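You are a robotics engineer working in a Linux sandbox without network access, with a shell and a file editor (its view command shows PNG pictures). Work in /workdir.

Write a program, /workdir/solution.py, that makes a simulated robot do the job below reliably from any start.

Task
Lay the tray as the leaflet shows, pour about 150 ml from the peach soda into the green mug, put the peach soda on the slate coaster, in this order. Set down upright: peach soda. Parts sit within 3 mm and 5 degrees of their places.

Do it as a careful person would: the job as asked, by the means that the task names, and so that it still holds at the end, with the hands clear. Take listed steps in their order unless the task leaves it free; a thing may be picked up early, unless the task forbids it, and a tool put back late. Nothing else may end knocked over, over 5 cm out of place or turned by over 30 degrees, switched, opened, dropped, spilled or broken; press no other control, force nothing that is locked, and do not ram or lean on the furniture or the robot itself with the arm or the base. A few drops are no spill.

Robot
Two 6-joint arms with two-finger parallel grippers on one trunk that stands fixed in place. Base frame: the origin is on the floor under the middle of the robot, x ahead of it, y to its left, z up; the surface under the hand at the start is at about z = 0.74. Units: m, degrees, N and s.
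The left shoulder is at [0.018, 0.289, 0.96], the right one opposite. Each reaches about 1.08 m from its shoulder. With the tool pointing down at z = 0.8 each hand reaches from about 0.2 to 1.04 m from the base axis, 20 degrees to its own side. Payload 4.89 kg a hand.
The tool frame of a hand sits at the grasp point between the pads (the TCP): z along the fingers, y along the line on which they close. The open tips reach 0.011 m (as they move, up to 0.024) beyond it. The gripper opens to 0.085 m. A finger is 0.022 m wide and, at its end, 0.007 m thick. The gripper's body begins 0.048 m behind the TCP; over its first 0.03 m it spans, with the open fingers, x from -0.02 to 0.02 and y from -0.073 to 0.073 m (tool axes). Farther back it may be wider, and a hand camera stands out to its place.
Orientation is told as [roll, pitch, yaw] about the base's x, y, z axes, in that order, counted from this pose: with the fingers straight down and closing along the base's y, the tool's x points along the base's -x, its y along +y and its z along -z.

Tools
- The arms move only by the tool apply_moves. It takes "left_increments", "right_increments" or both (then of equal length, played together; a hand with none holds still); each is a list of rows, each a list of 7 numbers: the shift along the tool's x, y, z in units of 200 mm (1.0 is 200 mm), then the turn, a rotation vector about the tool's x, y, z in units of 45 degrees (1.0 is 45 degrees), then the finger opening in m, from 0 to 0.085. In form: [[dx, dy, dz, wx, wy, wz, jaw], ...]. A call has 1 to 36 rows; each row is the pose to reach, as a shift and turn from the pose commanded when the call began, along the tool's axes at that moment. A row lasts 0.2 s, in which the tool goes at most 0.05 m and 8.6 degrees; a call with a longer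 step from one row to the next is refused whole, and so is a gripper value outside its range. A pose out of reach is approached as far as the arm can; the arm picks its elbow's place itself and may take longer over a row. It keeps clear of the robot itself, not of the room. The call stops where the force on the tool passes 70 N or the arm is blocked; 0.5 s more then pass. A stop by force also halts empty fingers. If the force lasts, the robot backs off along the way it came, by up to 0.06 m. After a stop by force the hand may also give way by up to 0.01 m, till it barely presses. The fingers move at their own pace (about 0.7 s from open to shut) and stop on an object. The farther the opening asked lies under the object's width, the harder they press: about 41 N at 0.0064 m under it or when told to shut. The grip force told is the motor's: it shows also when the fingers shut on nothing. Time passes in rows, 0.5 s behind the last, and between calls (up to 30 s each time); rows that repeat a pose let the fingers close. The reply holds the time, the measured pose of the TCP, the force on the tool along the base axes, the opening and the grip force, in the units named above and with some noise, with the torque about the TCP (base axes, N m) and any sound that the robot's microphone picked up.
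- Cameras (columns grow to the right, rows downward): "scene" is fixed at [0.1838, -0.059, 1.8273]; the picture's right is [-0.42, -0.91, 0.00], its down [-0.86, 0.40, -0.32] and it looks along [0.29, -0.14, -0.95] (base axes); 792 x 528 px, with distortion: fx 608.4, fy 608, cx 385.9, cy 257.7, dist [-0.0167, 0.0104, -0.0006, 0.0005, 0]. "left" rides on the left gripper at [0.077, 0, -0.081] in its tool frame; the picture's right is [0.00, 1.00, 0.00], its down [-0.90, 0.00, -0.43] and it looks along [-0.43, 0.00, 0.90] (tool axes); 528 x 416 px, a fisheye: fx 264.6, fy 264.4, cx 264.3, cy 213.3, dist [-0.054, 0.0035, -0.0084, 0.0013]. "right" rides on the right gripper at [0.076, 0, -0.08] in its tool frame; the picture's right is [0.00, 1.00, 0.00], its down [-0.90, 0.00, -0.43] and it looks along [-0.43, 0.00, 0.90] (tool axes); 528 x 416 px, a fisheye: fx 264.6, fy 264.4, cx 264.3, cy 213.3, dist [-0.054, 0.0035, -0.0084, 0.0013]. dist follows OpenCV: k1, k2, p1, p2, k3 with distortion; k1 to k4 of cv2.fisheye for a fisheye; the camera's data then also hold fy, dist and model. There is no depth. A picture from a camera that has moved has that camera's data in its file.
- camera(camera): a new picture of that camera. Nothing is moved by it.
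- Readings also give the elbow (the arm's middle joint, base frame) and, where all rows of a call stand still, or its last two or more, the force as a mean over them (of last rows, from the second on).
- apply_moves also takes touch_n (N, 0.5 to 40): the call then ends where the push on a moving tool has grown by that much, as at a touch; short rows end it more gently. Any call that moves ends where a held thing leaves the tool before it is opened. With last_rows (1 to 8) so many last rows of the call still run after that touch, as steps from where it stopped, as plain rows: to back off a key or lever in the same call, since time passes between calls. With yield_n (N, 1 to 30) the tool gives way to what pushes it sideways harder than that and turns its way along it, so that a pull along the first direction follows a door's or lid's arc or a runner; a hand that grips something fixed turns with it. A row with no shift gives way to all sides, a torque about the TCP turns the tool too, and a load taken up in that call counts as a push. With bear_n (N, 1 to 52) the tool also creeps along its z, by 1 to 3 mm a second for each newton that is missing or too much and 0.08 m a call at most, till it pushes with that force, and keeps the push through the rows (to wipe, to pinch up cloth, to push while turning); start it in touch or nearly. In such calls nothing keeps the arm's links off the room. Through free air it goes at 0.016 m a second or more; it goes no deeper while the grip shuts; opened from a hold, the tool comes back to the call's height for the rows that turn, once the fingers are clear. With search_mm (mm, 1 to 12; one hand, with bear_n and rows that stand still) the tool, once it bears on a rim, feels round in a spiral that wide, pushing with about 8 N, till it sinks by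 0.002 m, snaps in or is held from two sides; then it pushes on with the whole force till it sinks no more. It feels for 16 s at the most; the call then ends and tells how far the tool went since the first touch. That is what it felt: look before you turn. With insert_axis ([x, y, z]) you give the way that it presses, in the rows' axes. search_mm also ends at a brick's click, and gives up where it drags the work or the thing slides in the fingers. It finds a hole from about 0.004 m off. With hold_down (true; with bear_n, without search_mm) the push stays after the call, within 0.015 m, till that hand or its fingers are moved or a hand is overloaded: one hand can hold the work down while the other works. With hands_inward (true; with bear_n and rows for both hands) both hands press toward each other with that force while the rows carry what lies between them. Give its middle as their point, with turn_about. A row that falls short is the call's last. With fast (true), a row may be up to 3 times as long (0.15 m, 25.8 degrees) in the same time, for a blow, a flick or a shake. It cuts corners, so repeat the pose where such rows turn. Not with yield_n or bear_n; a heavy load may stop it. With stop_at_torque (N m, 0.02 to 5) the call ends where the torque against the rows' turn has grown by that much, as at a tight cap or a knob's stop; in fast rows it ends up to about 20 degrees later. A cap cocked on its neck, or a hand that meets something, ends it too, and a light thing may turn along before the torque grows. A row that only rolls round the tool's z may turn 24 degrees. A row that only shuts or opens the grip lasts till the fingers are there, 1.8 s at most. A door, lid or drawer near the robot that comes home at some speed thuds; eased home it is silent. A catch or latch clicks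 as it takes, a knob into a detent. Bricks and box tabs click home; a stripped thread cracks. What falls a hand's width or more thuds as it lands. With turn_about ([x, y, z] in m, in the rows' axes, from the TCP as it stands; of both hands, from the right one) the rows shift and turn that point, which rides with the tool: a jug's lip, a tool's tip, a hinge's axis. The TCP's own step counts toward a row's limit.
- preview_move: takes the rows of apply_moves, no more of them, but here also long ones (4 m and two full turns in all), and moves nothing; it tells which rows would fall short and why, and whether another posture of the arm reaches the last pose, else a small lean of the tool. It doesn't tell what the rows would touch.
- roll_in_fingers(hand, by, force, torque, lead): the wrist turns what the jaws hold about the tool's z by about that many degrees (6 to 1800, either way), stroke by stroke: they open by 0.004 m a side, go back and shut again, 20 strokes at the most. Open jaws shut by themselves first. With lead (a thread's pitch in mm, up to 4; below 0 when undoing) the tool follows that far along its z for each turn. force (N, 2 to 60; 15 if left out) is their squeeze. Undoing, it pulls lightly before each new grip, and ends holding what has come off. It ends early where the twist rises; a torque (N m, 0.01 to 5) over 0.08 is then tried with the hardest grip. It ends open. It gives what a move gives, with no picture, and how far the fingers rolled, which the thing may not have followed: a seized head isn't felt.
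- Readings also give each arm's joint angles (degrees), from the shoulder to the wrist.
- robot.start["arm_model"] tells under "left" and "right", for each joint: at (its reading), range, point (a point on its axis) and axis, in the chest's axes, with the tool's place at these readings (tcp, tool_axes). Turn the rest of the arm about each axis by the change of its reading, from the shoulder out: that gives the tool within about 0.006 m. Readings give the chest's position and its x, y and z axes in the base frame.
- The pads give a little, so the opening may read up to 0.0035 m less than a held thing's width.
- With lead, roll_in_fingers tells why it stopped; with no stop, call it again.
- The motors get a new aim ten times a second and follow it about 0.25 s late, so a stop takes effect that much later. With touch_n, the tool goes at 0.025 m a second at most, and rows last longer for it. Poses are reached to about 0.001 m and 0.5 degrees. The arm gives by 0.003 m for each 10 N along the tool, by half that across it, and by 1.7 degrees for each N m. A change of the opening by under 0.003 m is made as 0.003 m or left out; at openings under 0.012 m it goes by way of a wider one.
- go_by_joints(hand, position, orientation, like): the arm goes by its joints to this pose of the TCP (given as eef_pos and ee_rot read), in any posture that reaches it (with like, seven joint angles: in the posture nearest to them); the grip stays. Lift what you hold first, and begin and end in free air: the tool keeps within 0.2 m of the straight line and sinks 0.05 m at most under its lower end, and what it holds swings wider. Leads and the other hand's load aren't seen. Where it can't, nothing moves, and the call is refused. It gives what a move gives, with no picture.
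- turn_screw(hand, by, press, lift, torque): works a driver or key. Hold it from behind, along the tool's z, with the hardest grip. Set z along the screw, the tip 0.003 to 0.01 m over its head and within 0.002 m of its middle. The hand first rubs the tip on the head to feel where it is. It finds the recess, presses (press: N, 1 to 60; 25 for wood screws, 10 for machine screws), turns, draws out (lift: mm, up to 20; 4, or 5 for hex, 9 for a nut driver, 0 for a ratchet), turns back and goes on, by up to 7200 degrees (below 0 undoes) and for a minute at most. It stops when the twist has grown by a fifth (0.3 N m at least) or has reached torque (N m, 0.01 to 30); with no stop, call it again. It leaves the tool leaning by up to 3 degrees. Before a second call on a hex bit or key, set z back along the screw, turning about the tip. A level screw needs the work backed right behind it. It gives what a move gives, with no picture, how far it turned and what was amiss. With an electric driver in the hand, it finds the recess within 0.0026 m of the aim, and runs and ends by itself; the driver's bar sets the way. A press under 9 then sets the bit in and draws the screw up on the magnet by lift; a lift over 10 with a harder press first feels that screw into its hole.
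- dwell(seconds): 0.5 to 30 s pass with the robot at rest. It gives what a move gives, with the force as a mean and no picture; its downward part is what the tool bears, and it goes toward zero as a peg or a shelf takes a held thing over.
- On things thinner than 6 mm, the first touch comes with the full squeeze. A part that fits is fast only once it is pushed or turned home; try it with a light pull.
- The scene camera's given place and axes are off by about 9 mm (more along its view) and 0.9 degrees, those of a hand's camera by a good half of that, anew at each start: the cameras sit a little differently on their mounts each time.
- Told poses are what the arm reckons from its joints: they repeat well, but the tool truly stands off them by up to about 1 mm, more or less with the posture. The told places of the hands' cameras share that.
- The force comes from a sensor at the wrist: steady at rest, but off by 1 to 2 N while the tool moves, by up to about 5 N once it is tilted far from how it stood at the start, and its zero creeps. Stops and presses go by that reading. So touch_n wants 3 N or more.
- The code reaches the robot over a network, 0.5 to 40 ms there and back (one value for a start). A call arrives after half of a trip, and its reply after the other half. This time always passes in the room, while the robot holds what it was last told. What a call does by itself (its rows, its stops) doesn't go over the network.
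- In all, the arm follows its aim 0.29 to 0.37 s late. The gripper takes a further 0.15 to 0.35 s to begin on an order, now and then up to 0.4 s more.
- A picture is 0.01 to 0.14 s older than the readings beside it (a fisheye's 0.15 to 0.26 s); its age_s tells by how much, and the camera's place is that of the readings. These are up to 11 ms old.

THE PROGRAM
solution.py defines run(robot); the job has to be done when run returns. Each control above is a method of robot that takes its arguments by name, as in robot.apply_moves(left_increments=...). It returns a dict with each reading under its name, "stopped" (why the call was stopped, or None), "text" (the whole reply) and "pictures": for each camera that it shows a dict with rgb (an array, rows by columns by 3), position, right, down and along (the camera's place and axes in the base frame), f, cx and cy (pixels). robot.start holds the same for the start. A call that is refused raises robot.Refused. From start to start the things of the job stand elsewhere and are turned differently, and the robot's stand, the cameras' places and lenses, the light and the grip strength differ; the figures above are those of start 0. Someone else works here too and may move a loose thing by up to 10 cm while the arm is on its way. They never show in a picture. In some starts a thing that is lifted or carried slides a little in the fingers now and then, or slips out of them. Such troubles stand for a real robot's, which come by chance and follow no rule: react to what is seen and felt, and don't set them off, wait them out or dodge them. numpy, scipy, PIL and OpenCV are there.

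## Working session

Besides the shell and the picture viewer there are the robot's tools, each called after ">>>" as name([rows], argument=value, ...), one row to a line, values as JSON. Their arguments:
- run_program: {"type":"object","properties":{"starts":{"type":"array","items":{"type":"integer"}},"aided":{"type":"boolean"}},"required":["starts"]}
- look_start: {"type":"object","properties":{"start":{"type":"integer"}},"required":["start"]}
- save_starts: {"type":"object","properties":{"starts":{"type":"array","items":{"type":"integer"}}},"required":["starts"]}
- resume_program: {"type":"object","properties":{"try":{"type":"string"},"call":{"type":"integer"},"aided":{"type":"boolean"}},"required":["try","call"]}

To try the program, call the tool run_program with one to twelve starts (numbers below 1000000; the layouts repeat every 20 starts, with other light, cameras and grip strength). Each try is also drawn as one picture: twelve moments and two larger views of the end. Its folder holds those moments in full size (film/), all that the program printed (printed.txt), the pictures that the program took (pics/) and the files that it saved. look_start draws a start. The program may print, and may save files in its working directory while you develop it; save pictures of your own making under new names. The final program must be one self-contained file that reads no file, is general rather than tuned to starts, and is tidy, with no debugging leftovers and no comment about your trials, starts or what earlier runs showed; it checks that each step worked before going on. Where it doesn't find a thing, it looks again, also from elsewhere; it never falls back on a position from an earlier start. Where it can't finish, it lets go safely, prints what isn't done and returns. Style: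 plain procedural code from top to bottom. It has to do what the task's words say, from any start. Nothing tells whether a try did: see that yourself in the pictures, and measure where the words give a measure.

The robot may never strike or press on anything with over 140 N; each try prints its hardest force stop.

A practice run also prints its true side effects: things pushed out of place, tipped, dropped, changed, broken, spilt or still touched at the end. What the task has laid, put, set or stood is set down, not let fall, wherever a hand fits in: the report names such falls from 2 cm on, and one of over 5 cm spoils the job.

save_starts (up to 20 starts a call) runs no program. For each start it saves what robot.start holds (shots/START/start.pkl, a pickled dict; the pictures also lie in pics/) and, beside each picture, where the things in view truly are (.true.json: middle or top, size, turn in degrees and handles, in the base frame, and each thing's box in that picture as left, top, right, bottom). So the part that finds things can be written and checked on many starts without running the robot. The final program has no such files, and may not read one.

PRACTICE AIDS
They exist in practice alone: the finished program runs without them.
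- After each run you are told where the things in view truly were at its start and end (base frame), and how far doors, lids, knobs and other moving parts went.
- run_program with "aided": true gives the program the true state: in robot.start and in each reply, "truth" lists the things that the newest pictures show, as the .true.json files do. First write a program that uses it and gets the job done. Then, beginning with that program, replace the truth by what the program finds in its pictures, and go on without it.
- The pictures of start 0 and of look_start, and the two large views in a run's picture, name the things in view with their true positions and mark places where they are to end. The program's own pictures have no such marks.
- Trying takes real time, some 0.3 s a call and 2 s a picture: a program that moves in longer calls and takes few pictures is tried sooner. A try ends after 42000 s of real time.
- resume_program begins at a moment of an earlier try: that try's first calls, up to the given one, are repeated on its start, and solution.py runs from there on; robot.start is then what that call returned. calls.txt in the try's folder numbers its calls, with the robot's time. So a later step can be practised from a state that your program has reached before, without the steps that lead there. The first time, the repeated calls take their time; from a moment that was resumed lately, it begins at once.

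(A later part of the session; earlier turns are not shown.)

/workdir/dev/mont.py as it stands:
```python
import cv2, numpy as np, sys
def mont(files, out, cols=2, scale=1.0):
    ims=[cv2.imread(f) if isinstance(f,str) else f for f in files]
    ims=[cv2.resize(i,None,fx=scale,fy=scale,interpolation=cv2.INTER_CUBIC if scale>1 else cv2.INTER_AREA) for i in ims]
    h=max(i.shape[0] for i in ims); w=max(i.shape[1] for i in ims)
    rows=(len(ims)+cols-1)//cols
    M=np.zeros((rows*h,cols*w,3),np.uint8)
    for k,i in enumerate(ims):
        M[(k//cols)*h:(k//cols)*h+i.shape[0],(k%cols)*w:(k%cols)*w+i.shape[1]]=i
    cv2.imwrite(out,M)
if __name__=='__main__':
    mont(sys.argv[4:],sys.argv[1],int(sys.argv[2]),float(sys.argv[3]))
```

```bash
cd /workdir/dev; cat p6_look.py p7_lay.py
```

```text
# ---------------------------------------------------------------- keeping track of the things

WHOLE_TABLE = (0.68, 0.0), (0.42, 0.75)
LOOKOUTS = [(hand, x, y * SIDE[hand]) for x, y in ((0.5, 0.42), (0.55, 0.12), (0.78, 0.42), (0.75, 0.14)) for hand in HANDS]
ROUND = ("saucer", "mug", "pot", "lid", "bottle")


def is_free(name, place):
    """Whether a thing can stand at a place, given where the others are."""
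    for other, there in state["things"].items():
        x, y, z = relative(there, place)[0]
        if other == "leaflet":
            taken = x > -0.04 and -0.07 < y < 0.37
        elif other == "tray":
            taken = z < RECESS_FLOOR / 2 and abs(x) < TRAY_HALF[0] and abs(y) < TRAY_HALF[1]
        else:
            taken = kind_of(other) in ROUND and np.hypot(x, y) < 0.04 and abs(z) < 0.003
        if taken and other != name:
            return False
    return True


def note_sticks(views):
    """Tell by their heads' colours which stick stands in which hole of the block."""
    holes = [combined(state["things"]["block"], (np.array([0, y, BLOCK_FLOOR]), np.eye(3))) for y in BLOCK_HOLES]
    for name, colour in (("stirrer", "orange"), ("pick", "red"), ("straw", "dark")):
        if name not in state["taken"]:
            heads = np.array([point + ring(0.003, STICK_LENGTH[name] - 0.006, 4) for point, _ in holes])
            state["things"][name] = holes.pop(int(np.argmax(colour_share(views, colour, heads))))


def note(name, place, views):
    """Remember a thing's place, and the places of what goes with it."""
    things = state["things"]
    if name == "tray":
        for part in state["laid"]:
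            things[part] = combined(place, relative(things["tray"], things[part]))
    things[name] = place
    if name == "block":
        note_sticks(views)
    if name == "lime" and name not in state["taken"]:
        things["dish"] = np.r_[place[0][:2], TABLE], np.eye(3)


def spot(name, views, middle, span, level=None):
    """Search the views for a thing. Returns whether it was found."""
    level = TABLE + DISH_HEIGHT * (name == "lime") if level is None else level
    places = [place for place in find(kind_of(name), views, level, middle, span) if is_free(name, place)]
    if places:
        note(name, places[0], views)
    return bool(places)


def still_there(name, views, least=0.55):
    """Refine a thing's place. Returns False where the views don't show it about there."""
    place = state["things"][name]
    freedom = np.diag([0.0005, 0.0005, 0, 0.03, 0.03, 0]) if name in STICK_LENGTH else ON_TABLE / 5
    fitted, share = fit_outline(OUTLINES[kind_of(name)], place, views, freedom)
    if share > least:
        note(name, fitted, views)
    return share > least


def look_around(what, found, views):
    """Add views from elsewhere till found(views) is true."""
    for hand, x, y in LOOKOUTS:
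        if views and found(views):
            return
        if hand not in state["load"]:
            park(OTHER[hand])
            state["jaw"][hand] = WIDE
            views.append(look_from(hand, pose_at([x, y, 1.08])))
    if not found(views):
        raise RuntimeError(f"the {what} was not found")


def spot_tray_roughly(views):
    for score, place in likely_places("tray", views, TABLE, *WHOLE_TABLE, count=1):
        if score > 0.55:
            state["things"]["tray"] = place
            return True
    return False


def calibrate_on_tray(hand, views):
    """Look at the tray from several sides and find the hand camera's true place from that."""
    side = SIDE[hand]
    for level in (1.0, 1.04):
        x, y, _ = state["things"]["tray"][0]
        for out, yaw in ((0.08, -100), (0.03, 0), (0.08, 80)):
            views.append(look_from(hand, pose_at([x - 0.04, y + side * out, level + 0.02 * (yaw != 0)], side * yaw)))
        for some in (views, views[-3:]):
            state["mount"][hand] = np.zeros(6)
            spot_tray_roughly(some[-3:])
            tray, share = calibrate(hand, some, state["things"]["tray"])
            if share > 0.75:
                state["things"]["tray"] = tray
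                return
    raise RuntimeError(f"the {hand} camera could not be calibrated on the tray")


def survey():
    """Calibrate both hand cameras and find every thing of the job."""
    things = state["things"]
    look_around("tray", spot_tray_roughly, [make_view(hand, state["reply"]["pictures"][hand]) for hand in HANDS])
    x, y, _ = things["tray"][0]
    own = {hand: [look_from(hand, pose_at([x - 0.08, y + 0.36 * SIDE[hand], 1.08]))] for hand in HANDS}
    calibrate_on_tray("left", own["left"])
    park("left")
    calibrate_on_tray("right", own["right"])
    views = own["left"] + own["right"]
    behind_tray = things["tray"][0][:2] + [0.27, -0.15], (0.17, 0.3)
    look_around("leaflet", lambda seen: spot("leaflet", seen, *behind_tray), views)
    for name in ("bottle", "block", "mug", "left saucer", "right saucer", "pot", "lid", "lime", "coaster"):
        look_around(name, lambda seen: spot(name, seen, *WHOLE_TABLE), views)
    things["right saucer"], things["left saucer"] = sorted([things[name] for name in RECESSES], key=lambda p: p[0][1])


def find_again(hand, name, views):
    """Search for a thing that is not where it was: first near by, then all over the table."""
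    name = "block" if name in STICK_LENGTH else name
    point = state["things"][name][0]
    if spot(name, views, point[:2], 0.13):
        return
    if hand not in state["load"]:
        state["jaw"][hand] = WIDE
        views = [look_from(hand, raised_to(hand, pose_at(np.r_[point[:2], 0.8]), 1.03))]
        if spot(name, views, point[:2], 0.2):
            return
    look_around(name, lambda seen: spot(name, seen[-2:], *WHOLE_TABLE), [])


# ---------------------------------------------------------------- taking and setting down

# For each kind: its width in the jaws; the openings before and in the grip; the height of the pinch on
# it and the pinch's distance from the fingertips; how deep it sinks into its seat; the hand's yaws
# relative to it; the turns that make no difference to it; the leans of the hand to choose from.
Grip = namedtuple("Grip", "width wide tight height depth seat yaws turns leans")
ALL_ROUND, FROM_ABOVE = tuple(range(0, 360, 15)), (0, 15, 30)
GRIPS = {"saucer": Grip(0.078, WIDE, 0.073, 0.012, 0.006, 0.005, ALL_ROUND, ALL_ROUND, (0, 15)),
         "mug": Grip(0.0735, WIDE, 0.067, 0.078, 0.018, 0.012, (165, 180, 195), (0,), FROM_ABOVE),
         "pot": Grip(0.062, WIDE, 0.056, 0.037, 0.015, 0.012, ALL_ROUND, ALL_ROUND, FROM_ABOVE),
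         "lime": Grip(0.0065, 0.035, 0.005, 0.014, 0.009, 0.024, (0, 180), (0, 180), FROM_ABOVE),
         "lid": Grip(0.016, 0.045, 0.011, 0.025, 0.008, 0.008, ALL_ROUND, ALL_ROUND, (0, 15)),
         "straw": Grip(0.008, 0.035, 0.004, 0.147, 0.018, 0.026, ALL_ROUND, ALL_ROUND, FROM_ABOVE),
         "stirrer": Grip(0.018, 0.04, 0.013, 0.132, 0.015, 0.026, ALL_ROUND, ALL_ROUND, FROM_ABOVE),
         "pick": Grip(0.015, 0.04, 0.010, 0.084, 0.012, 0.026, ALL_ROUND, ALL_ROUND, FROM_ABOVE),
         "bottle": Grip(0.059, WIDE, 0.056, 0.092, 0.015, 0.0, ALL_ROUND, ALL_ROUND, (65,))}


def goal_of(name):
    """The place where a thing is to end."""
    things = state["things"]
    tray = things["tray"]
    if name in RECESSES:
        return combined(tray, (np.r_[RECESSES[name], RECESS_FLOOR], np.eye(3)))
    if name in SOCKETS:
        return combined(tray, (np.r_[SOCKETS[name], SOCKET_FLOOR], np.eye(3)))
    base, offset = {"mug": ("left saucer", SAUCER_FLOOR * UP), "pot": ("right saucer", SAUCER_FLOOR * UP),
                    "lime": ("mug", MUG_RIM * X + MUG_HEIGHT * UP), "lid": ("pot", (POT_HEIGHT - LID_PLUG) * UP),
                    "bottle": ("coaster", COASTER_HEIGHT * UP)}[name]
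    return things[base][0] + tray[1] @ offset, tray[1] @ turn(UP, 90.0 * (name == "mug"))


def grip_poses(hand, name, place, yaws, lean):
    """Poses in which a hand grips a thing at a place, for yaws counted from the thing's own."""
    grip = GRIPS[kind_of(name)]
    pinch = place[0] + (grip.height + 0.008 * np.sin(np.radians(lean)) * (grip.depth < 0.01)) * place[1][:, 2]
    poses = np.array([pose_at(pinch, bearing(place[1][:, 0]) + yaw, lean) for yaw in yaws])
    poses[:, :3] -= (fingertip(grip.width) - grip.depth) * tool_axes(poses)[:, :, 2]
    return facing_poses(hand, poses)


def way_out(name, poses):
    """The shift that takes open fingers well clear of a thing."""
    return -0.11 * tool_axes(poses)[..., 2] if name == "bottle" else 0.085 * UP


def grip_costs(hand, name, place, lean, ignoring):
    poses, opening = grip_poses(hand, name, place, ALL_ROUND, lean), GRIPS[kind_of(name)].wide
    costs = awkwardness(hand, poses, opening, ignoring, way_out(name, poses))
    return costs + awkwardness(hand, poses, opening, ignoring, 0.12 * UP) if name == "bottle" else costs


def seats_of(name):
    """A thing itself and what it sits in: the fingers clear these by the way it is gripped."""
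    return name, *{"mug": ["left saucer"], "pot": ["right saucer"], "lime": ["dish", "mug"], "lid": ["pot"]}.get(name, [])


def plan_grip(name, blocked):
    """The hand, lean and yaw that suit best both to take a thing and to set it down."""
    grip, place, options = GRIPS[kind_of(name)], state["things"][name], []
    for hand in HANDS:
        for lean in grip.leans:
            taking = grip_costs(hand, name, place, lean, seats_of(name))
            setting = grip_costs(hand, name, goal_of(name), lean, seats_of(name))
            for yaw in grip.yaws:
                cost = taking[yaw // 15] + min(setting[(yaw + spin) % 360 // 15] for spin in grip.turns)
                cost += sum(10 for tried in blocked if abs(wrap(bearing(place[1][:, 0]) + yaw - tried, 180)) < 35)
                cost += 0.12 * (lean - grip.leans[0]) + 4 * (name == "bottle" and hand == "left")
                options.append((cost, hand, lean, yaw))
    cost, hand, lean, yaw = min(options)
    if cost >= 100:
        raise RuntimeError(f"no hand can bring the {name} to its place")
    return hand, lean, yaw


def close_in(name, blocked):
    """Bring a hand up to a thing till two views in a row show it there. Returns the hand and its grip pose."""
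    things = state["things"]
    for _ in range(5):
        hand, lean, yaw = plan_grip(name, blocked)
        park(OTHER[hand])
        state["jaw"][hand], planned = GRIPS[kind_of(name)].wide, things[name][0]
        pose = grip_poses(hand, name, things[name], [yaw], lean)[0]
        travel(hand, shifted(pose, way_out(name, pose)), rest=3)
        for nearer in (True, False):
            views = [take_view(hand)]
            if name in STICK_LENGTH and name not in state["taken"]:
                follow_block(views)
            if not still_there(name, views):
                find_again(hand, name, views)
                break
            if norm(things[name][0] - planned) > 0.02:
                break
            pose = grip_poses(hand, name, things[name], [yaw], lean)[0]
            if not nearer:
                return hand, pose
            go(hand, [shifted(pose, way_out(name, pose) * (0.7 if name == "bottle" else 0.6))], rest=3)
    raise RuntimeError(f"the {name} could not be seen from close by")


def follow_block(views):
    """Refine the block's place, and with it the places of the sticks in it."""
    things = state["things"]
    block, share = fit_outline(block_outline, things["block"], views, ON_TABLE / 5)
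    if share > 0.5:
        for name in set(STICK_LENGTH) - state["taken"]:
            things[name] = combined(block, relative(things["block"], things[name]))
        things["block"] = block


def between_pads(hand, name):
    """A thing's place in the tool's axes once the pads have centred it."""
    point, axes = relative(measured(hand), state["things"][name])
    height, flat = GRIPS[kind_of(name)].height, np.array([1.0, 0.0, 1.0])
    up = unit(axes[:, 2] * flat)
    left = unit(np.cross(up, {"mug": axes[:, 0], "lime": axes[:, 0] * flat}.get(name, np.cross(Y, up))))
    return (point + height * axes[:, 2]) * flat - height * up, np.stack([np.cross(left, up), left, up], 1)


def is_holding(hand, name):
    return reading(hand, "grip_force") > 1.5 and abs(reading(hand, "opening") - GRIPS[kind_of(name)].width) < 0.0045


def take(name):
    """Grip a thing and lift it clear. Returns the hand that holds it."""
    grip, blocked = GRIPS[kind_of(name)], []
    for _ in range(4):
        hand, pose = close_in(name, blocked)
        for _ in range(2):
            if not move(hand, [shifted(pose, way_out(name, pose) / 2), pose], step=0.005, touch_n=6):
                go(hand, [pose], rest=1)
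                set_jaw(hand, grip.tight)
                break
        if is_holding(hand, name):
            state["load"][hand] = name, between_pads(hand, name)
            state["taken"].add(name)
            go(hand, [shifted(pose, (0.02 + grip.seat) * UP)], step=0.012)
            return hand
        blocked.append(pose[3])
        set_jaw(hand, grip.wide)
        go(hand, [shifted(pose, way_out(name, pose))], step=0.02)
    raise RuntimeError(f"the {name} could not be gripped")


def check_load(hand, views):
    """Make sure that the hand still holds its thing, and see how that lies in the fingers now."""
    name, held = state["load"][hand]
    if not is_holding(hand, name):
        raise RuntimeError(f"the {name} has slipped out of the fingers")
    if name in STICK_LENGTH:
        return
    tool = measured(hand)
    place, (across, closing, along), still = combined(tool, held), tool[1].T, np.zeros(3)
    freedom = np.array([np.r_[0.003 * across, still], np.r_[0.003 * along, still], np.r_[0.0002 * closing, still],
                        np.r_[still, 0.05 * closing * (name != "lime")], np.r_[still, 0.05 * UP * (name == "mug")]]).T
    pinch = place[0] + GRIPS[kind_of(name)].height * place[1][:, 2]
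    fitted, share = fit_outline(OUTLINES[kind_of(name)], place, views, freedom, pivot=pinch)
    if share > 0.5:
        state["load"][hand] = name, relative(tool, fitted)


def pose_for(hand, goal, yaw):
    """The pose near a yaw in which the hand has its load at a goal."""
    name, (point, axes) = state["load"][hand]
    pose = pose_of(goal[0], goal[1] @ axes.T)
    pose[3] = yaw + wrap(pose[3] - yaw, 360 / len(GRIPS[kind_of(name)].turns))
    return shifted(pose, -tool_axes(pose) @ point)


def best_yaw(hand, goal):
    name = state["load"][hand][0]
    poses = facing_poses(hand, np.array([pose_for(hand, goal, yaw) for yaw in GRIPS[kind_of(name)].turns]))
    costs = awkwardness(hand, poses, GRIPS[kind_of(name)].wide, seats_of(name), way_out(name, poses))
    costs += awkwardness(hand, poses, state["jaw"][hand], seats_of(name), 0.12 * UP) * (name == "bottle")
    return poses[np.argmin(costs + np.abs(poses[:, 3] - current_pose(hand)[3]) / 300), 3]


def check_seat(hand, name, views):
    """Refine the place where a thing is to go. Returns False if that has been moved away."""
    base = "coaster" if name == "bottle" else "tray"
    if not still_there(base, views, 0.3):
        find_again(hand, base, views)
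        return False
    if name == "lime":
        still_there("mug", views)
    return True


def lower(hand, pose):
    """Lower the load till it touches, and feel for its seat. Returns whether it went all the way in."""
    name = state["load"][hand][0]

    def sink(height):
        level = np.r_[pose[:2], measured(hand)[0][2], pose[3:]]
        return move(hand, [level, shifted(pose, height * UP)], step=0.004, touch_n=4)

    def gap():
        return measured(hand)[0][2] - pose[2]

    if not sink(GRIPS[kind_of(name)].seat + 0.005):
        sink(-0.01)
    if gap() > 0.003 and is_holding(hand, name):
        move(hand, [shifted(pose, (gap() + 0.003) * UP)])
        sink(-0.01)
    if gap() > 0.003 and is_holding(hand, name) and (name in STICK_LENGTH or name == "lid"):
        state["reply"] = state["robot"].apply_moves(
            **{f"{hand}_increments": [[0.0] * 6 + [state["jaw"][hand]]] * 2}, bear_n=6, search_mm=5,
            insert_axis=[float(part) for part in -UP @ measured(hand)[1]])
    return gap() < 0.003 and is_holding(hand, name)


def let_go(hand):
    """Open the fingers where the load stands and draw them clear."""
    name, held = state["load"].pop(hand)
    state["things"][name] = combined(measured(hand), held)
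    set_jaw(hand, GRIPS[kind_of(name)].wide)
    pose = current_pose(hand)
    go(hand, [shifted(pose, way_out(name, pose))], step=0.025, rest=3)


def set_down(hand):
    """Carry the load to its place, seat it there and let go."""
    name = state["load"][hand][0]
    for _ in range(4):
        yaw, above = best_yaw(hand, goal_of(name)), (GRIPS[kind_of(name)].seat + 0.025) * UP
        travel(hand, shifted(pose_for(hand, goal_of(name), yaw), above), rest=3, eased=name == "bottle")
        views = [take_view(hand)]
        check_load(hand, views)
        if not check_seat(hand, name, views):
            continue
        if lower(hand, pose_for(hand, goal_of(name), yaw)):
            let_go(hand)
            point, axes = state["things"][name]
            state["things"][name] = np.r_[point[:2], goal_of(name)[0][2]], turn(UP, bearing(axes[:, 0]))
            return
        go(hand, [shifted(current_pose(hand), above)], step=0.02)
    raise RuntimeError(f"the {name} does not go into its place")


def sits_well(name, views):
    """Whether the views show a thing at its place, with a margin on what the task allows."""
    if name != "bottle":
        still_there("tray", views, 0.3)
    if name in STICK_LENGTH:
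        state["things"][name] = goal_of(name)
    if not still_there(name, views, 0.4):
        return False
    point, axes = relative(goal_of(name), state["things"][name])
    off = norm((point + axes[:, 2] * STICK_LENGTH.get(name, 0.0) / 2)[:2])
    turned = abs(wrap(bearing(axes[:, 0]), 180)) if name in ("mug", "lime") else 0.0
    return off < (0.012 if name == "bottle" else 0.0023) and turned < 3.5


def bring(name):
    """Take a thing to its place, and again where it slipped or does not sit well."""
    for _ in range(4):
        hand = take(name)
        set_down(hand)
        state["laid"].add(name)
        if sits_well(name, [take_view(hand)]):
            return
        state["laid"].discard(name)
    raise RuntimeError(f"the {name} does not stay at its place")
```

```bash
cd /workdir/dev; cat p8_pour.py p9_run.py hooks.py dry.py lib.py pm.py build.sh; ls /workdir/runs /workdir/runs/009_start41 | head -100
```

```text
# ---------------------------------------------------------------- pouring

WANTED_ML, MUG_FLOOR = 150.0, 0.01
# The bottle's lip by its tilt: how far it stays short of the mug's middle, and how high over the rim.
LIP_TILTS = (0, 30, 50, 65, 75, 85, 95)
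LIP_SHORT = (0.06, 0.025, 0.006, 0.006, 0.006, 0.006, 0.008)
LIP_HIGH = (0.23, 0.16, 0.09, 0.046, 0.03, 0.021, 0.018)
SAFE_TILT, FIRST_TILT, LAST_TILT, ML_PER_DEGREE = 55.0, 66.0, 105.0, 18.0


def mug_radius(height):
    return np.interp(height, [MUG_FLOOR, MUG_HEIGHT], [0.0284, 0.0339])


def wall_blueness(view, heights):
    """How blue the mug's far wall looks at each height. The soda and its foam are bluer than the glass."""
    mug = state["things"]["mug"][0]
    around = heading(bearing(mug - camera_pose(view)[0]) + np.linspace(-35, 35, 21))
    wall = mug + mug_radius(heights)[:, None, None] * around + heights[:, None, None] * UP
    return np.median(sample(view["image"], project(view, wall)) @ [0.0, -0.55, 1.0], 1)


def ml_in_mug(view, empty):
    """The amount in the mug, from the height up to which its wall looks other than in the empty mug."""
    heights = np.arange(0.002, 0.0855, 0.0005)
    change = wall_blueness(view, heights) - wall_blueness(empty, heights)
    steps = [min(change[k - 8:k].mean(), np.median(change[:k]) + 0.08) - change[k + 1:k + 9].mean()
             for k in range(8, len(heights) - 8)]
    if max(steps) < 0.04:
        return 0.0
    k = 8 + int(np.argmax(steps))
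    wet, dry = change[k - 8:k - 4].mean(), change[k + 5:k + 9].mean()
    level = heights[k - 6] + 0.0005 * (np.clip((change[k - 6:k + 7] - dry) / max(wet - dry, 0.01), 0, 1).sum() - 0.5)
    return max(1e6 * np.pi * mug_radius((level + MUG_FLOOR) / 2) ** 2 * (level - MUG_FLOOR), 1.0)


def pouring_poses(hand, yaw, tilts):
    """The poses in which the bottle is tilted so far toward yaw, its lip over the mug and beside the lime."""
    _, (point, axes) = state["load"][hand]
    aim = state["things"]["mug"][0] + MUG_HEIGHT * UP - 0.004 * SIDE[hand] * heading(yaw + 90)
    poses = []
    for tilt in tilts:
        lip = aim - np.interp(tilt, LIP_TILTS, LIP_SHORT) * heading(yaw) + np.interp(tilt, LIP_TILTS, LIP_HIGH) * UP
        pose = pose_of(lip, turn(UP, yaw) @ turn(Y, tilt) @ axes.T)
        poses.append(shifted(pose, -tool_axes(pose) @ (point + axes @ [BOTTLE_MOUTH, 0.0, BOTTLE_HEIGHT])))
    return np.array(poses)


def tilt_bottle(hand, yaw, start, end, rest=0):
    tilts = np.linspace(start, end, 2 + int(abs(end - start) / 7))[1:]
    go(hand, pouring_poses(hand, yaw, tilts), step=0.049, swing=8.4, rest=rest)


def pouring_yaw(hand):
    def cost(yaw):
        poses = pouring_poses(hand, yaw, LIP_TILTS)
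        return awkwardness(hand, poses, state["jaw"][hand], ["mug"], 0.0 * UP).max() + abs(abs(yaw) - 50) / 10
    return min(-SIDE[hand] * np.arange(20, 61, 5), key=cost)


def watch(watcher, point, busy):
    """Look at a point from its side with the free hand, clear of the other hand's busy poses."""
    side = SIDE[watcher]
    poses = np.array([pose_at(point + [ahead, side * aside, 1.3 * aside - 0.02], 0, 0, -side * 30)
                      for aside in np.arange(0.11, 0.2, 0.01) for ahead in (0.04, 0.07, 0.01)])
    room = clearance(watcher, poses, hand_balls(WIDE), other_poses=busy)
    state["jaw"][watcher] = WIDE
    return look_from(watcher, poses[np.argmax(np.minimum(room, 0.02) - (slack(watcher, poses) < 0))])


def pour(hand, yaw, empty, tilt, poured):
    """Tilt the bottle on, watching the level, till enough is on its way; then tilt back. Returns the last tilt."""
    tilt_bottle(hand, yaw, SAFE_TILT, tilt)
    history = [(state["reply"]["t"] - 0.7, poured)] * 2
    while True:
        poured = max(ml_in_mug(take_view(OTHER[hand]), empty), poured - 3)
        history.append((state["reply"]["t"], poured))
        rate = max((poured - history[-3][1]) / (history[-1][0] - history[-3][0]), 0.0)
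        missing = WANTED_ML - poured - 1.1 * rate
        if missing <= 0 or tilt >= LAST_TILT or len(history) > 60:
            break
        wanted_rate = np.clip(missing / 1.5, 10, 20)
        change = np.clip(0.7 * rate / ML_PER_DEGREE + 0.5 * (wanted_rate ** 0.5 - rate ** 0.5), -1.5, 2.5)
        tilt_bottle(hand, yaw, tilt, tilt + change)
        tilt += change
    tilt_bottle(hand, yaw, tilt, SAFE_TILT)
    return tilt


def serve(hand):
    """Pour the wanted amount from the bottle in a hand into the mug. Returns what the mug then holds."""
    yaw, watcher = pouring_yaw(hand), OTHER[hand]
    travel(hand, pouring_poses(hand, yaw, [0])[0], eased=True)
    view = watch(watcher, state["things"]["mug"][0] + MUG_HEIGHT * UP, pouring_poses(hand, yaw, LIP_TILTS))
    if not still_there("mug", [view], 0.4):
        raise RuntimeError("the mug is not under the bottle")
    tilt_bottle(hand, yaw, 0, SAFE_TILT, rest=2)
    empty = take_view(watcher)
    check_load(hand, [empty, take_view(hand)])
    tilt, poured = FIRST_TILT, 0.0
    for _ in range(3):
        tilt = pour(hand, yaw, empty, tilt, poured) - 1
        poured = ml_in_mug(take_view(watcher), empty)
        if poured > WANTED_ML - 10:
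            break
    tilt_bottle(hand, yaw, SAFE_TILT, 0)
    return poured


# ---------------------------------------------------------------- the job

def run(robot):
    state.clear()
    state.update(robot=robot, reply=robot.start, things={}, load={}, taken=set(), laid=set(),
                 jaw=dict.fromkeys(HANDS, WIDE), mount={hand: np.zeros(6) for hand in HANDS})
    parts = ["left saucer", "right saucer", "mug", "pot", "lime", "lid", "straw", "stirrer", "pick"]
    try:
        survey()
        for name in parts:
            bring(name)
        hand = take("bottle")
        print(f"About {serve(hand):.0f} ml are in the mug.")
        set_down(hand)
        sits_well("bottle", [take_view(hand)])
    except (RuntimeError, robot.Refused) as trouble:
        print(f"Stopped: {trouble}.")

# ======== dev hooks
import pickle, time, traceback
np.set_printoptions(precision=1,suppress=True,linewidth=200)
DEV={'n':0,'truth':None,'last':{}}
NM={'saucer':'cork saucer','pot':'olive pot','lid':'olive pot lid','mug':'green mug','lime':'lime slice','block':'straw block','coaster':'slate coaster','bottle':'peach soda','tray':'drinks tray','straw':'steel straw','stirrer':'stirrer','pick':'olive pick'}
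MID={'saucer':(0,0,.008),'pot':(0,0,.025),'lid':(0,0,.016),'mug':(.0175,0,.044),'lime':(0,0,0),'block':(0,0,.018),'coaster':(0,0,.004),'bottle':(0,0,.107),'tray':(0,0,.0205),'straw':(0,0,.08),'stirrer':(0,0,.0705),'pick':(0,0,.0465)}
def log(*a):
    with open('log.txt','a') as f: print(f"{state['reply'].get('t',0):6.1f}",*a,file=f)
def versus(name,place=None):
    k=kind_of(name); place=state['things'].get(name) if place is None else place
    if place is None: return 'none'
    if k not in NM: return f"{place[0]*1000}"
    c=place[0]+place[1]@MID[k]; L=[t for t in DEV['truth'] or [] if t['name']==NM[k] and 'centre' in t]
    s=f"{c*1000} tilt {tilt_of(place):.1f} yaw {bearing(place[1][:,0]):.1f}"
    if not L: return s
    t=min(L,key=lambda t:norm(t['centre']-c))
    return s+f" | err {(c-t['centre'])*1000} ttilt {t['tilt']}"+(f" tyaw {t['yaw']}" if k in('mug','lime') else '')
def wrapped(fn,after=None,before=None):
    f=globals()[fn]
    def g(*a,**k):
        if before: before(*a,**k)
        r=f(*a,**k)
        if after: after(r,*a,**k)
        return r
    globals()[fn]=g
def take_view(hand):
    r=state['robot'].camera(camera=hand); DEV['n']+=1; DEV['truth']=r.get('truth')
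    pickle.dump({'hand':hand,'picture':dict(r['pictures'][hand]),'reply':{k:v for k,v in state['reply'].items() if k not in('pictures','truth')},'truth':r.get('truth'),
                 'state':{k:v for k,v in state.items() if k not in('robot','reply')}},open(f"v{DEV['n']}.pkl",'wb'))
    log(f"view v{DEV['n']}",hand)
    for t in DEV['truth'] or []:
        if 'centre' in t and 'saucer' not in t['name']:
            o=DEV['last'].get(t['name']); DEV['last'][t['name']]=np.array(t['centre'])
            if o is not None and norm(o-t['centre'])>0.004 and t['name'] not in [NM[kind_of(n)] for n in state['taken']-state['laid']]+[DEV.get('cur')]: log('!!MOVED',t['name'],o*1000,t['centre'],t['tilt'])
    return make_view(hand,r['pictures'][hand])
def _mv(r,hand,corners,**k):
    snd=[l for l in state['reply']['text'].split('\n') if not l.startswith(('left_','right_','chest','t:','left joints','right joints'))and 'as much as was asked' not in l and l.strip()]
    if r or snd or 'touch_n' in k: log('  move',hand,'off',(measured(hand)[0]-corners[-1][:3])*1000,'F',reading(hand,'ft_force'),'TOUCH' if r and 'as much as' in r else '','!!'+' '.join(snd)[:300] if snd else '')
wrapped('move',_mv)
wrapped('fit_outline',lambda r,*a,**k:DEV.update(q=r[1]))
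wrapped('set_jaw',lambda r,hand,o:log('  jaw',hand,round(o*1000,1),round(r*1000,1),'N',reading(hand,'grip_force')))
wrapped('calibrate',lambda r,hand,*a:log('calibrate',hand,state['mount'][hand]*1000,round(r[1],2)))
wrapped('spot',lambda r,name,*a,**k:log('spot',name,r,versus(name)))
wrapped('still_there',lambda r,name,*a,**k:log('  there' if r else '!!NOT there',name,f"q {DEV['q']:.2f}",versus(name)))
wrapped('plan_grip',lambda r,name,*a:log('plan',name,r))
wrapped('take',lambda r,name:DEV.update(cur=NM[kind_of(name)]))
wrapped('check_load',lambda r,hand,*a:log('  load',state['load'][hand][0],f"q {DEV['q']:.2f}",'d',(state['load'][hand][1][0]-DEV['held'])*1000,versus(state['load'][hand][0],combined(measured(hand),state['load'][hand][1]))),lambda hand,*a:DEV.update(held=state['load'][hand][1][0]))
wrapped('lower',lambda r,hand,pose,*a:log('  lower' if r else '!!lower failed',(measured(hand)[0]-pose[:3])*1000,pose[3:]))
wrapped('sits_well',lambda r,name,*a:log('SITS' if r else '!!SITS NOT',name,(state['things'][name][0]-goal_of(name)[0])*1000,f"tilt {tilt_of(state['things'][name]):.1f}"))
wrapped('route',lambda r,hand,*a:log('  route',hand,len(r),'z',round(r[0][2],3),'to',r[-1]*[1000,1000,1000,1,1,1]))
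_run=run
def run(robot):
    _run(robot); log('END')
def pour(hand,yaw,empty,tilt,poured): return tilt
def ml_in_mug(view,empty): return 150.0
import glob,pickle,sys,types,os
import numpy as np, cv2
np.set_printoptions(suppress=True,precision=2,linewidth=220)
s=types.ModuleType('s')
exec(compile(''.join(open(f).read() for f in sorted(glob.glob('/workdir/dev/p[0-9]_*.py'))),'sol','exec'),s.__dict__)
s.state.update(mount={h:np.zeros(6) for h in s.HANDS},things={},pose={},jaw={})
def load(f):
    d=pickle.load(open(f,'rb'))
    if 'picture' not in d:
        r=dict(d['reading']); h='right' if any(k in f for k in('trayR','sau','pot','lid','bot')) else 'left'
        A=np.array([d['right'],d['down'],d['along']]).T@np.linalg.inv(np.array([[0,1,0],[-.9026,0,-.4305],[-.4305,0,.9026]]).T)
        r.update({h+'_eef_pos':d['position']-A@[.077,0,-.081],h+'_ee_rot':s.Rotation.from_matrix(A@s.FINGERS_DOWN).as_euler('xyz',degrees=True),h+'_opening':.085})
        d={'hand':h,'picture':d,'reply':r,'truth':r.get('truth')}
    s.state['reply']=d['reply']; v=s.make_view(d['hand'],d['picture']); v['truth']=d['truth']; v['d']=d; return v
def truths(views):
    T={}
    for v in views:
        for t in v['truth'] or []:
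            if 'centre' in t: T[(t['name'],round(t['centre'][1],1) if 'saucer' in t['name'] else 0)]=t
    return list(T.values())
def bgr(v,k=150): return np.clip(v['image'][...,::-1]*k,0,255).astype(np.uint8).copy()
def draw(v,curves,centre,half=60,k=5,gain=1.6):
    u=s.project(v,centre).astype(int); x0,y0=max(u[0]-half,0),max(u[1]-half,0)
    im=cv2.resize(cv2.convertScaleAbs(v['d']['picture']['rgb'][y0:y0+2*half,x0:x0+2*half,::-1],alpha=gain),None,fx=k,fy=k,interpolation=cv2.INTER_CUBIC)
    for P,col in curves:
        for p in (s.project(v,P)-[x0,y0]+0.5)*k: cv2.circle(im,(int(p[0]),int(p[1])),1+(k>3),col,-1)
    return im
def mount0():
    c=pickle.load(open('/workdir/dev/cal0.pkl','rb')); s.state['mount']={'left':np.array(c[0])[:6],'right':np.array(c[1])[:6]}
def outline_pts(v,outline,place): return place[0]+outline((s.camera_pose(v)[0]-place[0])@place[1])[:,0]@place[1].T
from mont import mont
import sys,pickle,cv2,numpy as np
sys.path.insert(0,'/workdir/dev')
from mont import mont
d=sys.argv[1]; out=sys.argv[2]; cols=int(sys.argv[3]); sc=float(sys.argv[4]); crop=eval(sys.argv[5])
ims=[]
for n in sys.argv[6:]:
    p=pickle.load(open(f'{d}/{n}.pkl','rb')); im=p.get('picture',p)['rgb'][...,::-1].copy()
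    if crop: im=im[crop[1]:crop[3],crop[0]:crop[2]].copy()
    im=cv2.resize(cv2.convertScaleAbs(im,alpha=1.4),None,fx=sc,fy=sc,interpolation=cv2.INTER_CUBIC)
    cv2.putText(im,n,(4,16),0,0.55,(0,255,255),1); ims.append(im)
mont(ims,out,cols,1.0)
#!/bin/sh
# build.sh            -> final solution.py;  build.sh a.py b.py -> with these dev files appended
cd /workdir/dev; cat p[0-9]_*.py "$@" > ../solution.py; python3 -m py_compile ../solution.py && wc -l ../solution.py
/workdir/runs:
002_start0
003_start0
004_start0
005_start21
005_start22
005_start23
005_start24
005_start25
005_start26
005_start27
005_start28
005_start29
005_start30
005_start31
005_start32
006_start33
006_start34
006_start35
006_start36
006_start37
006_start38
006_start39
006_start40
007_start0
008_start0
009_start41
009_start42
009_start43
009_start44
009_start45
009_start46
009_start47
009_start48

/workdir/runs/009_start41:
calls.txt
film
film.png
log.txt
pics
printed.txt
solution.py
v1.pkl
v10.pkl
v11.pkl
v12.pkl
v13.pkl
v14.pkl
v15.pkl
v16.pkl
v17.pkl
v18.pkl
v19.pkl
v2.pkl
v20.pkl
v21.pkl
v22.pkl
v23.pkl
v24.pkl
v25.pkl
v26.pkl
v27.pkl
v28.pkl
v29.pkl
v3.pkl
v30.pkl
v31.pkl
v32.pkl
v33.pkl
v34.pkl
v35.pkl
v36.pkl
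v37.pkl
v38.pkl
v39.pkl
v4.pkl
v40.pkl
v41.pkl
v42.pkl
v43.pkl
v44.pkl
v45.pkl
v46.pkl
v47.pkl
v48.pkl
v49.pkl
v5.pkl
v50.pkl
v51.pkl
v52.pkl
v53.pkl
v54.pkl
v55.pkl
v6.pkl
v7.pkl
v8.pkl
v9.pkl
```

```bash
cd /workdir/runs; for s in 41 42 43 44 45 46 47 48; do echo "== $s"; grep '!!' 009_start$s/log.txt | cut -c1-260; cat 009_start$s/printed.txt; done
```

```text
== 41
 118.4 !!SITS NOT mug [ 2.3 -2.1  0. ] tilt 0.0
 274.3 !!SITS NOT stirrer [ 0.1 -0.   0. ] tilt 3.1
 310.6 !!lower failed [ 4.1 -4.2 22.4] [-30.    1.5   0. ]
 336.8 !!lower failed [-2.2 -4.2 18.7] [-30.    1.5   0. ]
 348.8 !!NOT there stirrer q 0.23 [701.7 -50.8 825.5] tilt 0.0 yaw 0.0 | err [-24.3  37.2  54.5] ttilt 110
 348.8 !!SITS NOT stirrer [0. 0. 0.] tilt 0.0
 350.6 !!NOT there stirrer q 0.15 [701.7 -50.8 825.5] tilt 0.0 yaw 0.0 | err [-24.3  37.2  54.5] ttilt 110
 352.5 !!NOT there stirrer q 0.17 [701.7 -50.8 825.5] tilt 0.0 yaw 0.0 | err [-24.3  37.2  54.5] ttilt 110
 354.2 !!NOT there stirrer q 0.15 [701.7 -50.8 825.5] tilt 0.0 yaw 0.0 | err [-24.3  37.2  54.5] ttilt 110
 355.9 !!NOT there stirrer q 0.15 [701.7 -50.8 825.5] tilt 0.0 yaw 0.0 | err [-24.3  37.2  54.5] ttilt 110
 357.6 !!NOT there stirrer q 0.15 [701.7 -50.8 825.5] tilt 0.0 yaw 0.0 | err [-24.3  37.2  54.5] ttilt 110
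Stopped: the stirrer could not be seen from close by.
== 42
  99.3 !!MOVED green mug [658. 373. 784.] [0.686, 0.45, 0.784] 0
  99.3 !!NOT there mug q 0.03 [657.  372.6 784. ] tilt 0.0 yaw 87.7 | err [-29.  -77.4   0. ] ttilt 0 tyaw 84.0
 310.1 !!NOT there bottle q 0.54 [ 644.  -406.5  847. ] tilt 0.0 yaw 7.5 | err [ 1.  -0.5  0. ] ttilt 0
 312.0 !!NOT there bottle q 0.54 [ 643.4 -406.7  847. ] tilt 0.0 yaw 0.6 | err [ 0.4 -0.7  0. ] ttilt 0
About 150 ml are in the mug.
== 43
 242.8 !!SITS NOT stirrer [ 0.1 -0.3  0. ] tilt 3.4
 263.1 !!SITS NOT stirrer [-0.1 -0.3  0. ] tilt 2.7
 295.7 !!SITS NOT stirrer [-0.1 -0.1  0. ] tilt 3.0
 325.8 !!SITS NOT stirrer [ 0.  -0.2  0. ] tilt 2.9
Stopped: the stirrer does not stay at its place.
== 44
 102.7 !!MOVED green mug [935. 351. 784.] [0.874, 0.337, 0.784] 0
 102.7 !!NOT there mug q 0.02 [934.9 351.7 784. ] tilt 0.0 yaw -80.4 | err [60.9 14.7  0. ] ttilt 0 tyaw -85.0
 284.9   move left off [ 84.4 128.6  20.1] F [0.3 0.2 0.7]  !!heard: thud stopped in row 10 (left hand): the held thing left the tool; the commanded pose is now the measured one
Stopped: the left hand did not get where it was sent (stopped in row 10 (left hand): the held thing left the tool; the commanded pose is now the measured one).
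== 45
  45.5 !!NOT there left saucer q 0.04 [457.5 242.  748. ] tilt 0.0 yaw 0.1 | err [-21.5 -48.    0. ] ttilt 0
 311.4 !!NOT there bottle q 0.43 [ 501.3 -281.4  847. ] tilt 0.0 yaw -6.9 | err [1.3 0.6 0. ] ttilt 0
 313.9 !!NOT there bottle q 0.49 [ 501.7 -283.7  847. ] tilt 0.0 yaw 2.3 | err [ 1.7 -1.7  0. ] ttilt 0
 317.7 !!NOT there bottle q 0.33 [ 503.  -285.7  847. ] tilt 0.0 yaw 0.0 | err [ 3.  -3.7  0. ] ttilt 0
 319.6 !!NOT there bottle q 0.50 [ 501.6 -280.5  847. ] tilt 0.0 yaw 10.2 | err [1.6 1.5 0. ] ttilt 0
 322.0 !!NOT there bottle q 0.42 [ 501.9 -284.8  847. ] tilt 0.0 yaw 3.5 | err [ 1.9 -2.8  0. ] ttilt 0
Stopped: the bottle could not be seen from close by.
== 46
 244.0 !!SITS NOT stirrer [ 0.  -0.4  0. ] tilt 2.8
 297.8   move right off [-11.8 -66.1 222.1] F [ 0.9  1.5 -1.6]  !!right hand out of reach, approached as far as the arm can: row 10 (row 10: the arm would meet the robot's body; short by 0.007 m and 2.0 degrees) stops so far: 1 stopped in row 10 (right hand): 
Stopped: the right hand did not get where it was sent (stopped in row 10 (right hand): the arm was blocked (arm near the robot's body); the commanded pose is now the measured one).
== 47
  48.3 !!NOT there left saucer q 0.00 [379.4  68.1 748. ] tilt 0.0 yaw 0.1 | err [  7.4 -69.9   0. ] ttilt 0
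 197.9 !!SITS NOT lid [-4.3 -1.3  0. ] tilt 0.0
 201.2 !!NOT there lid q 0.48 [ 518.9 -123.1  811. ] tilt 0.0 yaw 15.2 | err [-1.1 -0.1 -5. ] ttilt 12
Stopped: no hand can bring the lid to its place.
== 48
 275.9 !!NOT there bottle q 0.41 [ 379.5 -297.5  847. ] tilt 0.0 yaw 2.0 | err [ 2.5 -3.5  0. ] ttilt 0
 277.8 !!NOT there bottle q 0.50 [ 378.7 -295.5  847. ] tilt 0.0 yaw 2.5 | err [ 1.7 -1.5  0. ] ttilt 0
 279.6 !!NOT there bottle q 0.41 [ 379.3 -297.4  847. ] tilt 0.0 yaw -0.2 | err [ 2.3 -3.4  0. ] ttilt 0
 281.5 !!NOT there bottle q 0.45 [ 379.4 -297.2  847. ] tilt 0.0 yaw 0.3 | err [ 2.4 -3.2  0. ] ttilt 0
 284.9 !!NOT there bottle q 0.29 [ 379.2 -297.8  847. ] tilt 0.0 yaw 0.5 | err [ 2.2 -3.8  0. ] ttilt 0
Stopped: the bottle could not be seen from close by.
```

```bash
cd /workdir/runs; for s in 41 42 43 44 45 46 47 48; do echo "== $s"; grep -E ' jaw .* (5\.0|4\.0|13\.0|10\.0|11\.0|56\.0|67\.0|73\.0) [0-9.]+ N' 009_start$s/log.txt | awk '{printf "%s>%s(%sN) ", $4,$5,$7}'; echo; done
```

```text
== 41
73.0>77.5(19.9N) 73.0>78.0(19.3N) 67.0>73.2(19.8N) 67.0>73.2(19.8N) 56.0>61.9(19.4N) 5.0>5.3(14.7N) 11.0>15.6(20.0N) 4.0>7.9(6.9N) 13.0>17.5(19.5N) 13.0>18.0(19.5N) 
== 42
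73.0>78.0(22.9N) 73.0>78.0(26.0N) 67.0>73.2(38.4N) 56.0>61.2(24.1N) 5.0>6.4(7.4N) 11.0>15.5(22.9N) 4.0>8.0(31.3N) 13.0>17.6(18.9N) 10.0>14.8(23.0N) 56.0>58.8(15.5N) 
== 43
73.0>78.0(21.2N) 73.0>78.0(21.0N) 67.0>73.1(21.3N) 56.0>60.9(21.5N) 5.0>6.6(3.9N) 11.0>16.1(22.2N) 4.0>7.7(5.6N) 13.0>17.5(22.3N) 13.0>17.5(22.0N) 13.0>17.5(22.0N) 13.0>17.8(21.6N) 
== 44
73.0>77.5(17.9N) 73.0>78.0(17.3N) 67.0>73.2(18.9N) 56.0>61.2(16.2N) 5.0>6.7(2.9N) 11.0>16.1(17.4N) 4.0>7.9(21.9N) 13.0>17.5(16.0N) 10.0>14.9(16.4N) 
== 45
73.0>77.7(19.5N) 73.0>77.7(18.8N) 67.0>73.1(19.5N) 56.0>61.2(19.4N) 5.0>6.3(6.5N) 11.0>16.1(18.6N) 4.0>7.7(27.1N) 13.0>17.5(18.9N) 10.0>14.7(18.9N) 
== 46
73.0>77.5(18.0N) 73.0>77.5(18.5N) 67.0>73.3(17.3N) 56.0>62.0(17.8N) 5.0>6.9(3.2N) 11.0>15.5(18.6N) 4.0>7.6(26.2N) 13.0>17.5(18.4N) 13.0>17.5(18.2N) 10.0>14.9(20.0N) 
== 47
73.0>77.8(21.8N) 73.0>77.8(18.7N) 67.0>73.1(32.2N) 56.0>61.9(31.6N) 5.0>3.6(25.2N) 11.0>15.8(20.8N) 
== 48
73.0>77.5(17.4N) 73.0>77.5(17.4N) 67.0>73.3(23.6N) 56.0>61.9(23.2N) 5.0>6.8(5.6N) 11.0>16.0(18.8N) 4.0>8.0(22.5N) 13.0>17.5(17.5N) 10.0>14.8(18.7N) 
```

```bash
cd /workdir/runs; awk '$1>135' 009_start47/log.txt | cut -c1-200; grep -n '' 009_start47/calls.txt | sed -n 95,135p | cut -c1-200
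```

```text
 138.0   jaw right 56.0 61.9 N 31.6
 139.2   route right 3 z 0.851 to [ 523.3 -121.7  830.8   29.9    0.1    0. ]
 141.7 view v25 right
 141.7   load pot q 1.00 d [-0.1  0.1 -0.7] [ 523.1 -122.2  816.1] tilt 0.4 yaw 30.0 | err [ 0.1 -0.2  1.1] ttilt 0
 141.7   there tray q 0.70 [539.8 -49.6 760.5] tilt 0.0 yaw 0.0 | err [-0.2  0.4  0.5] ttilt 0
 143.8   move right off [-0.2  0.2 -0.1] F [ 0.3 -0.2 -0.7]  
 145.8   move right off [ 0.1 -0.  10.6] F [ 0.4 -0.4 -0.3] TOUCH 
 145.8   lower [ 0.1 -0.   0.6] [30.  -0.4  0. ]
 147.2   jaw right 85.0 85.3 N 0.0
 149.2 view v26 right
 149.2   there tray q 0.97 [540.1 -49.8 760.5] tilt 0.0 yaw -0.0 | err [0.1 0.2 0.5] ttilt 0
 149.2   there pot q 0.92 [ 523.5 -121.8  778. ] tilt 0.0 yaw 30.0 | err [-0.5  0.2  0. ] ttilt 0
 149.2 SITS pot [ 0.1 -0.1  0. ] tilt 0.0
 149.2 plan lime ('right', 0, 0)
 149.2   route right 3 z 0.894 to [334.3 265.6 894.    1.    0.    0. ]
 153.0 view v27 right
 153.0   there lime q 0.93 [335. 265. 780.] tilt 0.0 yaw 1.7 | err [ 1. -0.  0.] ttilt 0 tyaw 2.0
 154.5 view v28 right
 154.5   there lime q 0.90 [335.2 265.2 780. ] tilt 0.0 yaw 1.6 | err [1.2 0.2 0. ] ttilt 0 tyaw 2.0
 157.4   move right off [ 0.   0.1 -0.3] F [0.1 0.1 0.5]  
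 160.1   jaw right 5.0 3.6 N 25.2
 161.5   route right 3 z 0.939 to [559.5  21.8 918.8  -0.   -0.3   0. ]
 165.3 view v29 right
 165.3   load lime q 0.21 d [0. 0. 0.] [560.   21.5 889.3] tilt 0.1 yaw -0.1 | err [-0.   0.5 -0.7] ttilt 0 tyaw 0.0
 165.3   there tray q 0.98 [540.1 -50.  760.5] tilt 0.0 yaw -0.0 | err [ 0.1 -0.   0.5] ttilt 0
 165.3   there mug q 0.86 [524.9  39.4 797. ] tilt 0.0 yaw 89.2 | err [-0.1  0.4 -0. ] ttilt 0 tyaw 90.0
 167.3   move right off [-0.3 -0.4  0.3] F [-0.1 -0.4  0.6]  
 170.0   move right off [0.4 0.9 9.6] F [ 0.3 -0.1  1.3] TOUCH 
 170.0   lower [ 0.4  0.9 -0.4] [-0.  -0.3  0. ]
 171.4   jaw right 35.0 34.9 N 0.0
 173.4 view v30 right
 173.4   there tray q 0.99 [540.2 -50.4 760.5] tilt 0.0 yaw -0.0 | err [ 0.2 -0.4  0.5] ttilt 0
 173.4   there lime q 0.45 [559.3  21.1 841. ] tilt 0.0 yaw 0.4 | err [ 0.3 -1.9  0. ] ttilt 2 tyaw 0.0
 173.4 SITS lime [-0.6 -0.5  0. ] tilt 0.0
 173.4 plan lid ('right', 0, 0)
 173.4   route right 3 z 0.954 to [ 492.  -318.8  866.    -0.1    0.     0. ]
 177.2 view v31 right
 177.2   there lid q 0.91 [ 492.5 -317.8  756. ] tilt 0.0 yaw -0.1 | err [1.5 1.2 0. ] ttilt 0
 178.7 view v32 right
 178.7   there lid q 0.87 [ 492.3 -318.3  756. ] tilt 0.0 yaw -0.1 | err [1.3 0.7 0. ] ttilt 0
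 181.6   move right off [-0.5 -0.1 -0.7] F [ 0.1 -0.2  0.7]  
 184.2   jaw right 11.0 15.8 N 20.8
 185.5   route right 3 z 0.89 to [ 524.  -122.2  869.6   15.     0.     0. ]
 188.5 view v33 right
 188.5   load lid q 0.71 d [-2.1  0.1  2.2] [ 526.6 -121.3  840.5] tilt 0.1 yaw 14.7 | err [ 3.6  0.7 -2.5] ttilt 0
 188.5   there tray q 0.75 [540.  -50.  760.5] tilt 0.0 yaw 0.0 | err [-0.  -0.   0.5] ttilt 0
 190.4   move right off [-0.2 -0.1  0.2] F [-0.1 -0.3  0.4]  
 192.1   move right off [ 0.5  0.3 14.3] F [ 0.2 -0.4 -0.4] TOUCH 
 194.5   move right off [ 0.6  0.4 11.8] F [0.4 0.4 0.6] TOUCH 
 194.5   lower [0.6 0.4 1.8] [15.  -0.1  0. ]
 195.9   jaw right 45.0 44.6 N 0.1
 197.9 view v34 right
 197.9   there tray q 0.80 [540.  -50.1 760.5] tilt 0.0 yaw 0.0 | err [ 0.  -0.1  0.5] ttilt 0
 197.9   there lid q 0.72 [ 519.2 -123.4  811. ] tilt 0.0 yaw 15.2 | err [-0.8 -0.4 -5. ] ttilt 12
 197.9 !!SITS NOT lid [-4.3 -1.3  0. ] tilt 0.0
 197.9 plan lid ('right', 0, 0)
 197.9   route right 3 z 0.926 to [ 519.2 -123.4  921.    15.2    0.     0. ]
 199.7 view v35 right
 199.7   there lid q 0.72 [ 518.9 -123.1  811. ] tilt 0.0 yaw 15.2 | err [-1.1 -0.1 -5. ] ttilt 12
 201.2 view v36 right
 201.2 !!NOT there lid q 0.48 [ 518.9 -123.1  811. ] tilt 0.0 yaw 15.2 | err [-1.1 -0.1 -5. ] ttilt 12
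 201.2 spot lid False [ 518.9 -123.1  811. ] tilt 0.0 yaw 15.2 | err [-1.1 -0.1 -5. ] ttilt 12
 201.2   route right 3 z 1.03 to [ 518.9 -123.1 1030.     0.     0.     0. ]
 203.9 view v37 right
 203.9 spot lid False [ 518.9 -123.1  811. ] tilt 0.0 yaw 15.2 | err [-1.1 -0.1 -5. ] ttilt 12
 203.9   route right 3 z 1.1 to [ 420. -500. 1100.  -20.    0.    0.]
 207.1   route left 3 z 1.101 to [ 500.  420. 1080.    0.    0.    0.]
 209.1 view v38 left
 209.1 spot lid True [654.2 184.1 756. ] tilt 0.0 yaw -0.0 | err [134.2 307.1 -60. ] ttilt 12
 209.1 END
95:95 167.3 s apply_moves
96:96 170.0 s apply_moves
97:97 171.4 s apply_moves
98:98 173.4 s apply_moves
99:99 173.5 s camera
100:100 177.2 s apply_moves
101:101 177.2 s camera
102:102 178.7 s apply_moves
103:103 178.7 s camera
104:104 181.6 s apply_moves
105:105 182.6 s apply_moves
106:106 184.2 s apply_moves
107:107 185.5 s apply_moves
108:108 188.5 s apply_moves
109:109 188.5 s camera
110:110 190.4 s apply_moves
111:111 192.1 s apply_moves
112:112 192.9 s apply_moves
113:113 194.5 s apply_moves
114:114 195.9 s apply_moves
115:115 197.9 s apply_moves
116:116 198.0 s camera
117:117 199.7 s apply_moves
118:118 199.7 s camera
119:119 201.2 s apply_moves
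120:120 201.2 s camera
121:121 203.9 s apply_moves
122:122 204.0 s camera
123:123 207.1 s apply_moves
124:124 209.1 s apply_moves
125:125 209.1 s camera
```

```bash
cd /workdir/dev; python3 pm.py ../runs/009_start47 /tmp/a.png 3 2.0 "(164,150,364,350)" v27 v28 v29 v30 v33 v34; grep -n -B8 -A14 'jaw .* 5.0 5.3' ../runs/009_start41/log.txt | cut -c1-200
```

```text
130- 161.9 SITS pot [-0.5 -0.1  0. ] tilt 0.0
131- 161.9 plan lime ('left', 0, 0)
132- 161.9   route left 4 z 0.894 to [612.2 368.5 894.   -2.1   0.    0. ]
133- 166.3 view v29 left
134- 166.3   there lime q 0.97 [613.1 369.2 780. ] tilt 0.0 yaw -2.1 | err [1.1 0.2 0. ] ttilt 0 tyaw -2.0
135- 167.9 view v30 left
136- 167.9   there lime q 1.00 [613.5 369.3 780. ] tilt 0.0 yaw -2.0 | err [1.5 0.3 0. ] ttilt 0 tyaw -2.0
137- 170.8   move left off [0.1 0.1 0. ] F [-0.3 -0.2  1. ]  
138: 173.7   jaw left 5.0 5.3 N 14.7
139- 175.2   route left 4 z 0.939 to [660.7  21.2 918.8   0.1  -0.2   0. ]
140- 179.5 view v31 left
141- 179.5   load lime q 0.29 d [0. 0. 0.] [659.2  20.8 889. ] tilt 0.4 yaw -0.4 | err [ 2.2 -0.2 -0. ] ttilt 0 tyaw 0.0
142- 179.5   there tray q 0.98 [641.3 -50.3 760.5] tilt 0.0 yaw 0.1 | err [ 1.3 -0.3  0.5] ttilt 0
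143- 179.5   there mug q 0.76 [625.5  39.7 797. ] tilt 0.0 yaw 90.6 | err [ 1.5  0.7 -0. ] ttilt 0 tyaw 91.0
144- 181.5   move left off [0.4 0.2 0.3] F [-0.1 -0.2  0.4]  
145- 184.2   move left off [ 0.3 -0.1  9.5] F [-0.6  0.4  1.1] TOUCH 
146- 184.2   lower [ 0.3 -0.1 -0.5] [ 0.1 -0.2  0. ]
147- 185.9   jaw left 35.0 34.8 N 0.1
148- 188.0 view v32 left
149- 188.0   there tray q 1.00 [640.8 -50.6 760.5] tilt 0.0 yaw 0.0 | err [ 0.8 -0.6  0.5] ttilt 0
150- 188.0   there lime q 0.50 [660.7  22.9 841. ] tilt 0.0 yaw -0.1 | err [1.7 0.9 0. ] ttilt 2 tyaw 0.0
151- 188.0 SITS lime [0.5 0.9 0. ] tilt 0.0
152- 188.0 plan lid ('left', 0, 300)
```

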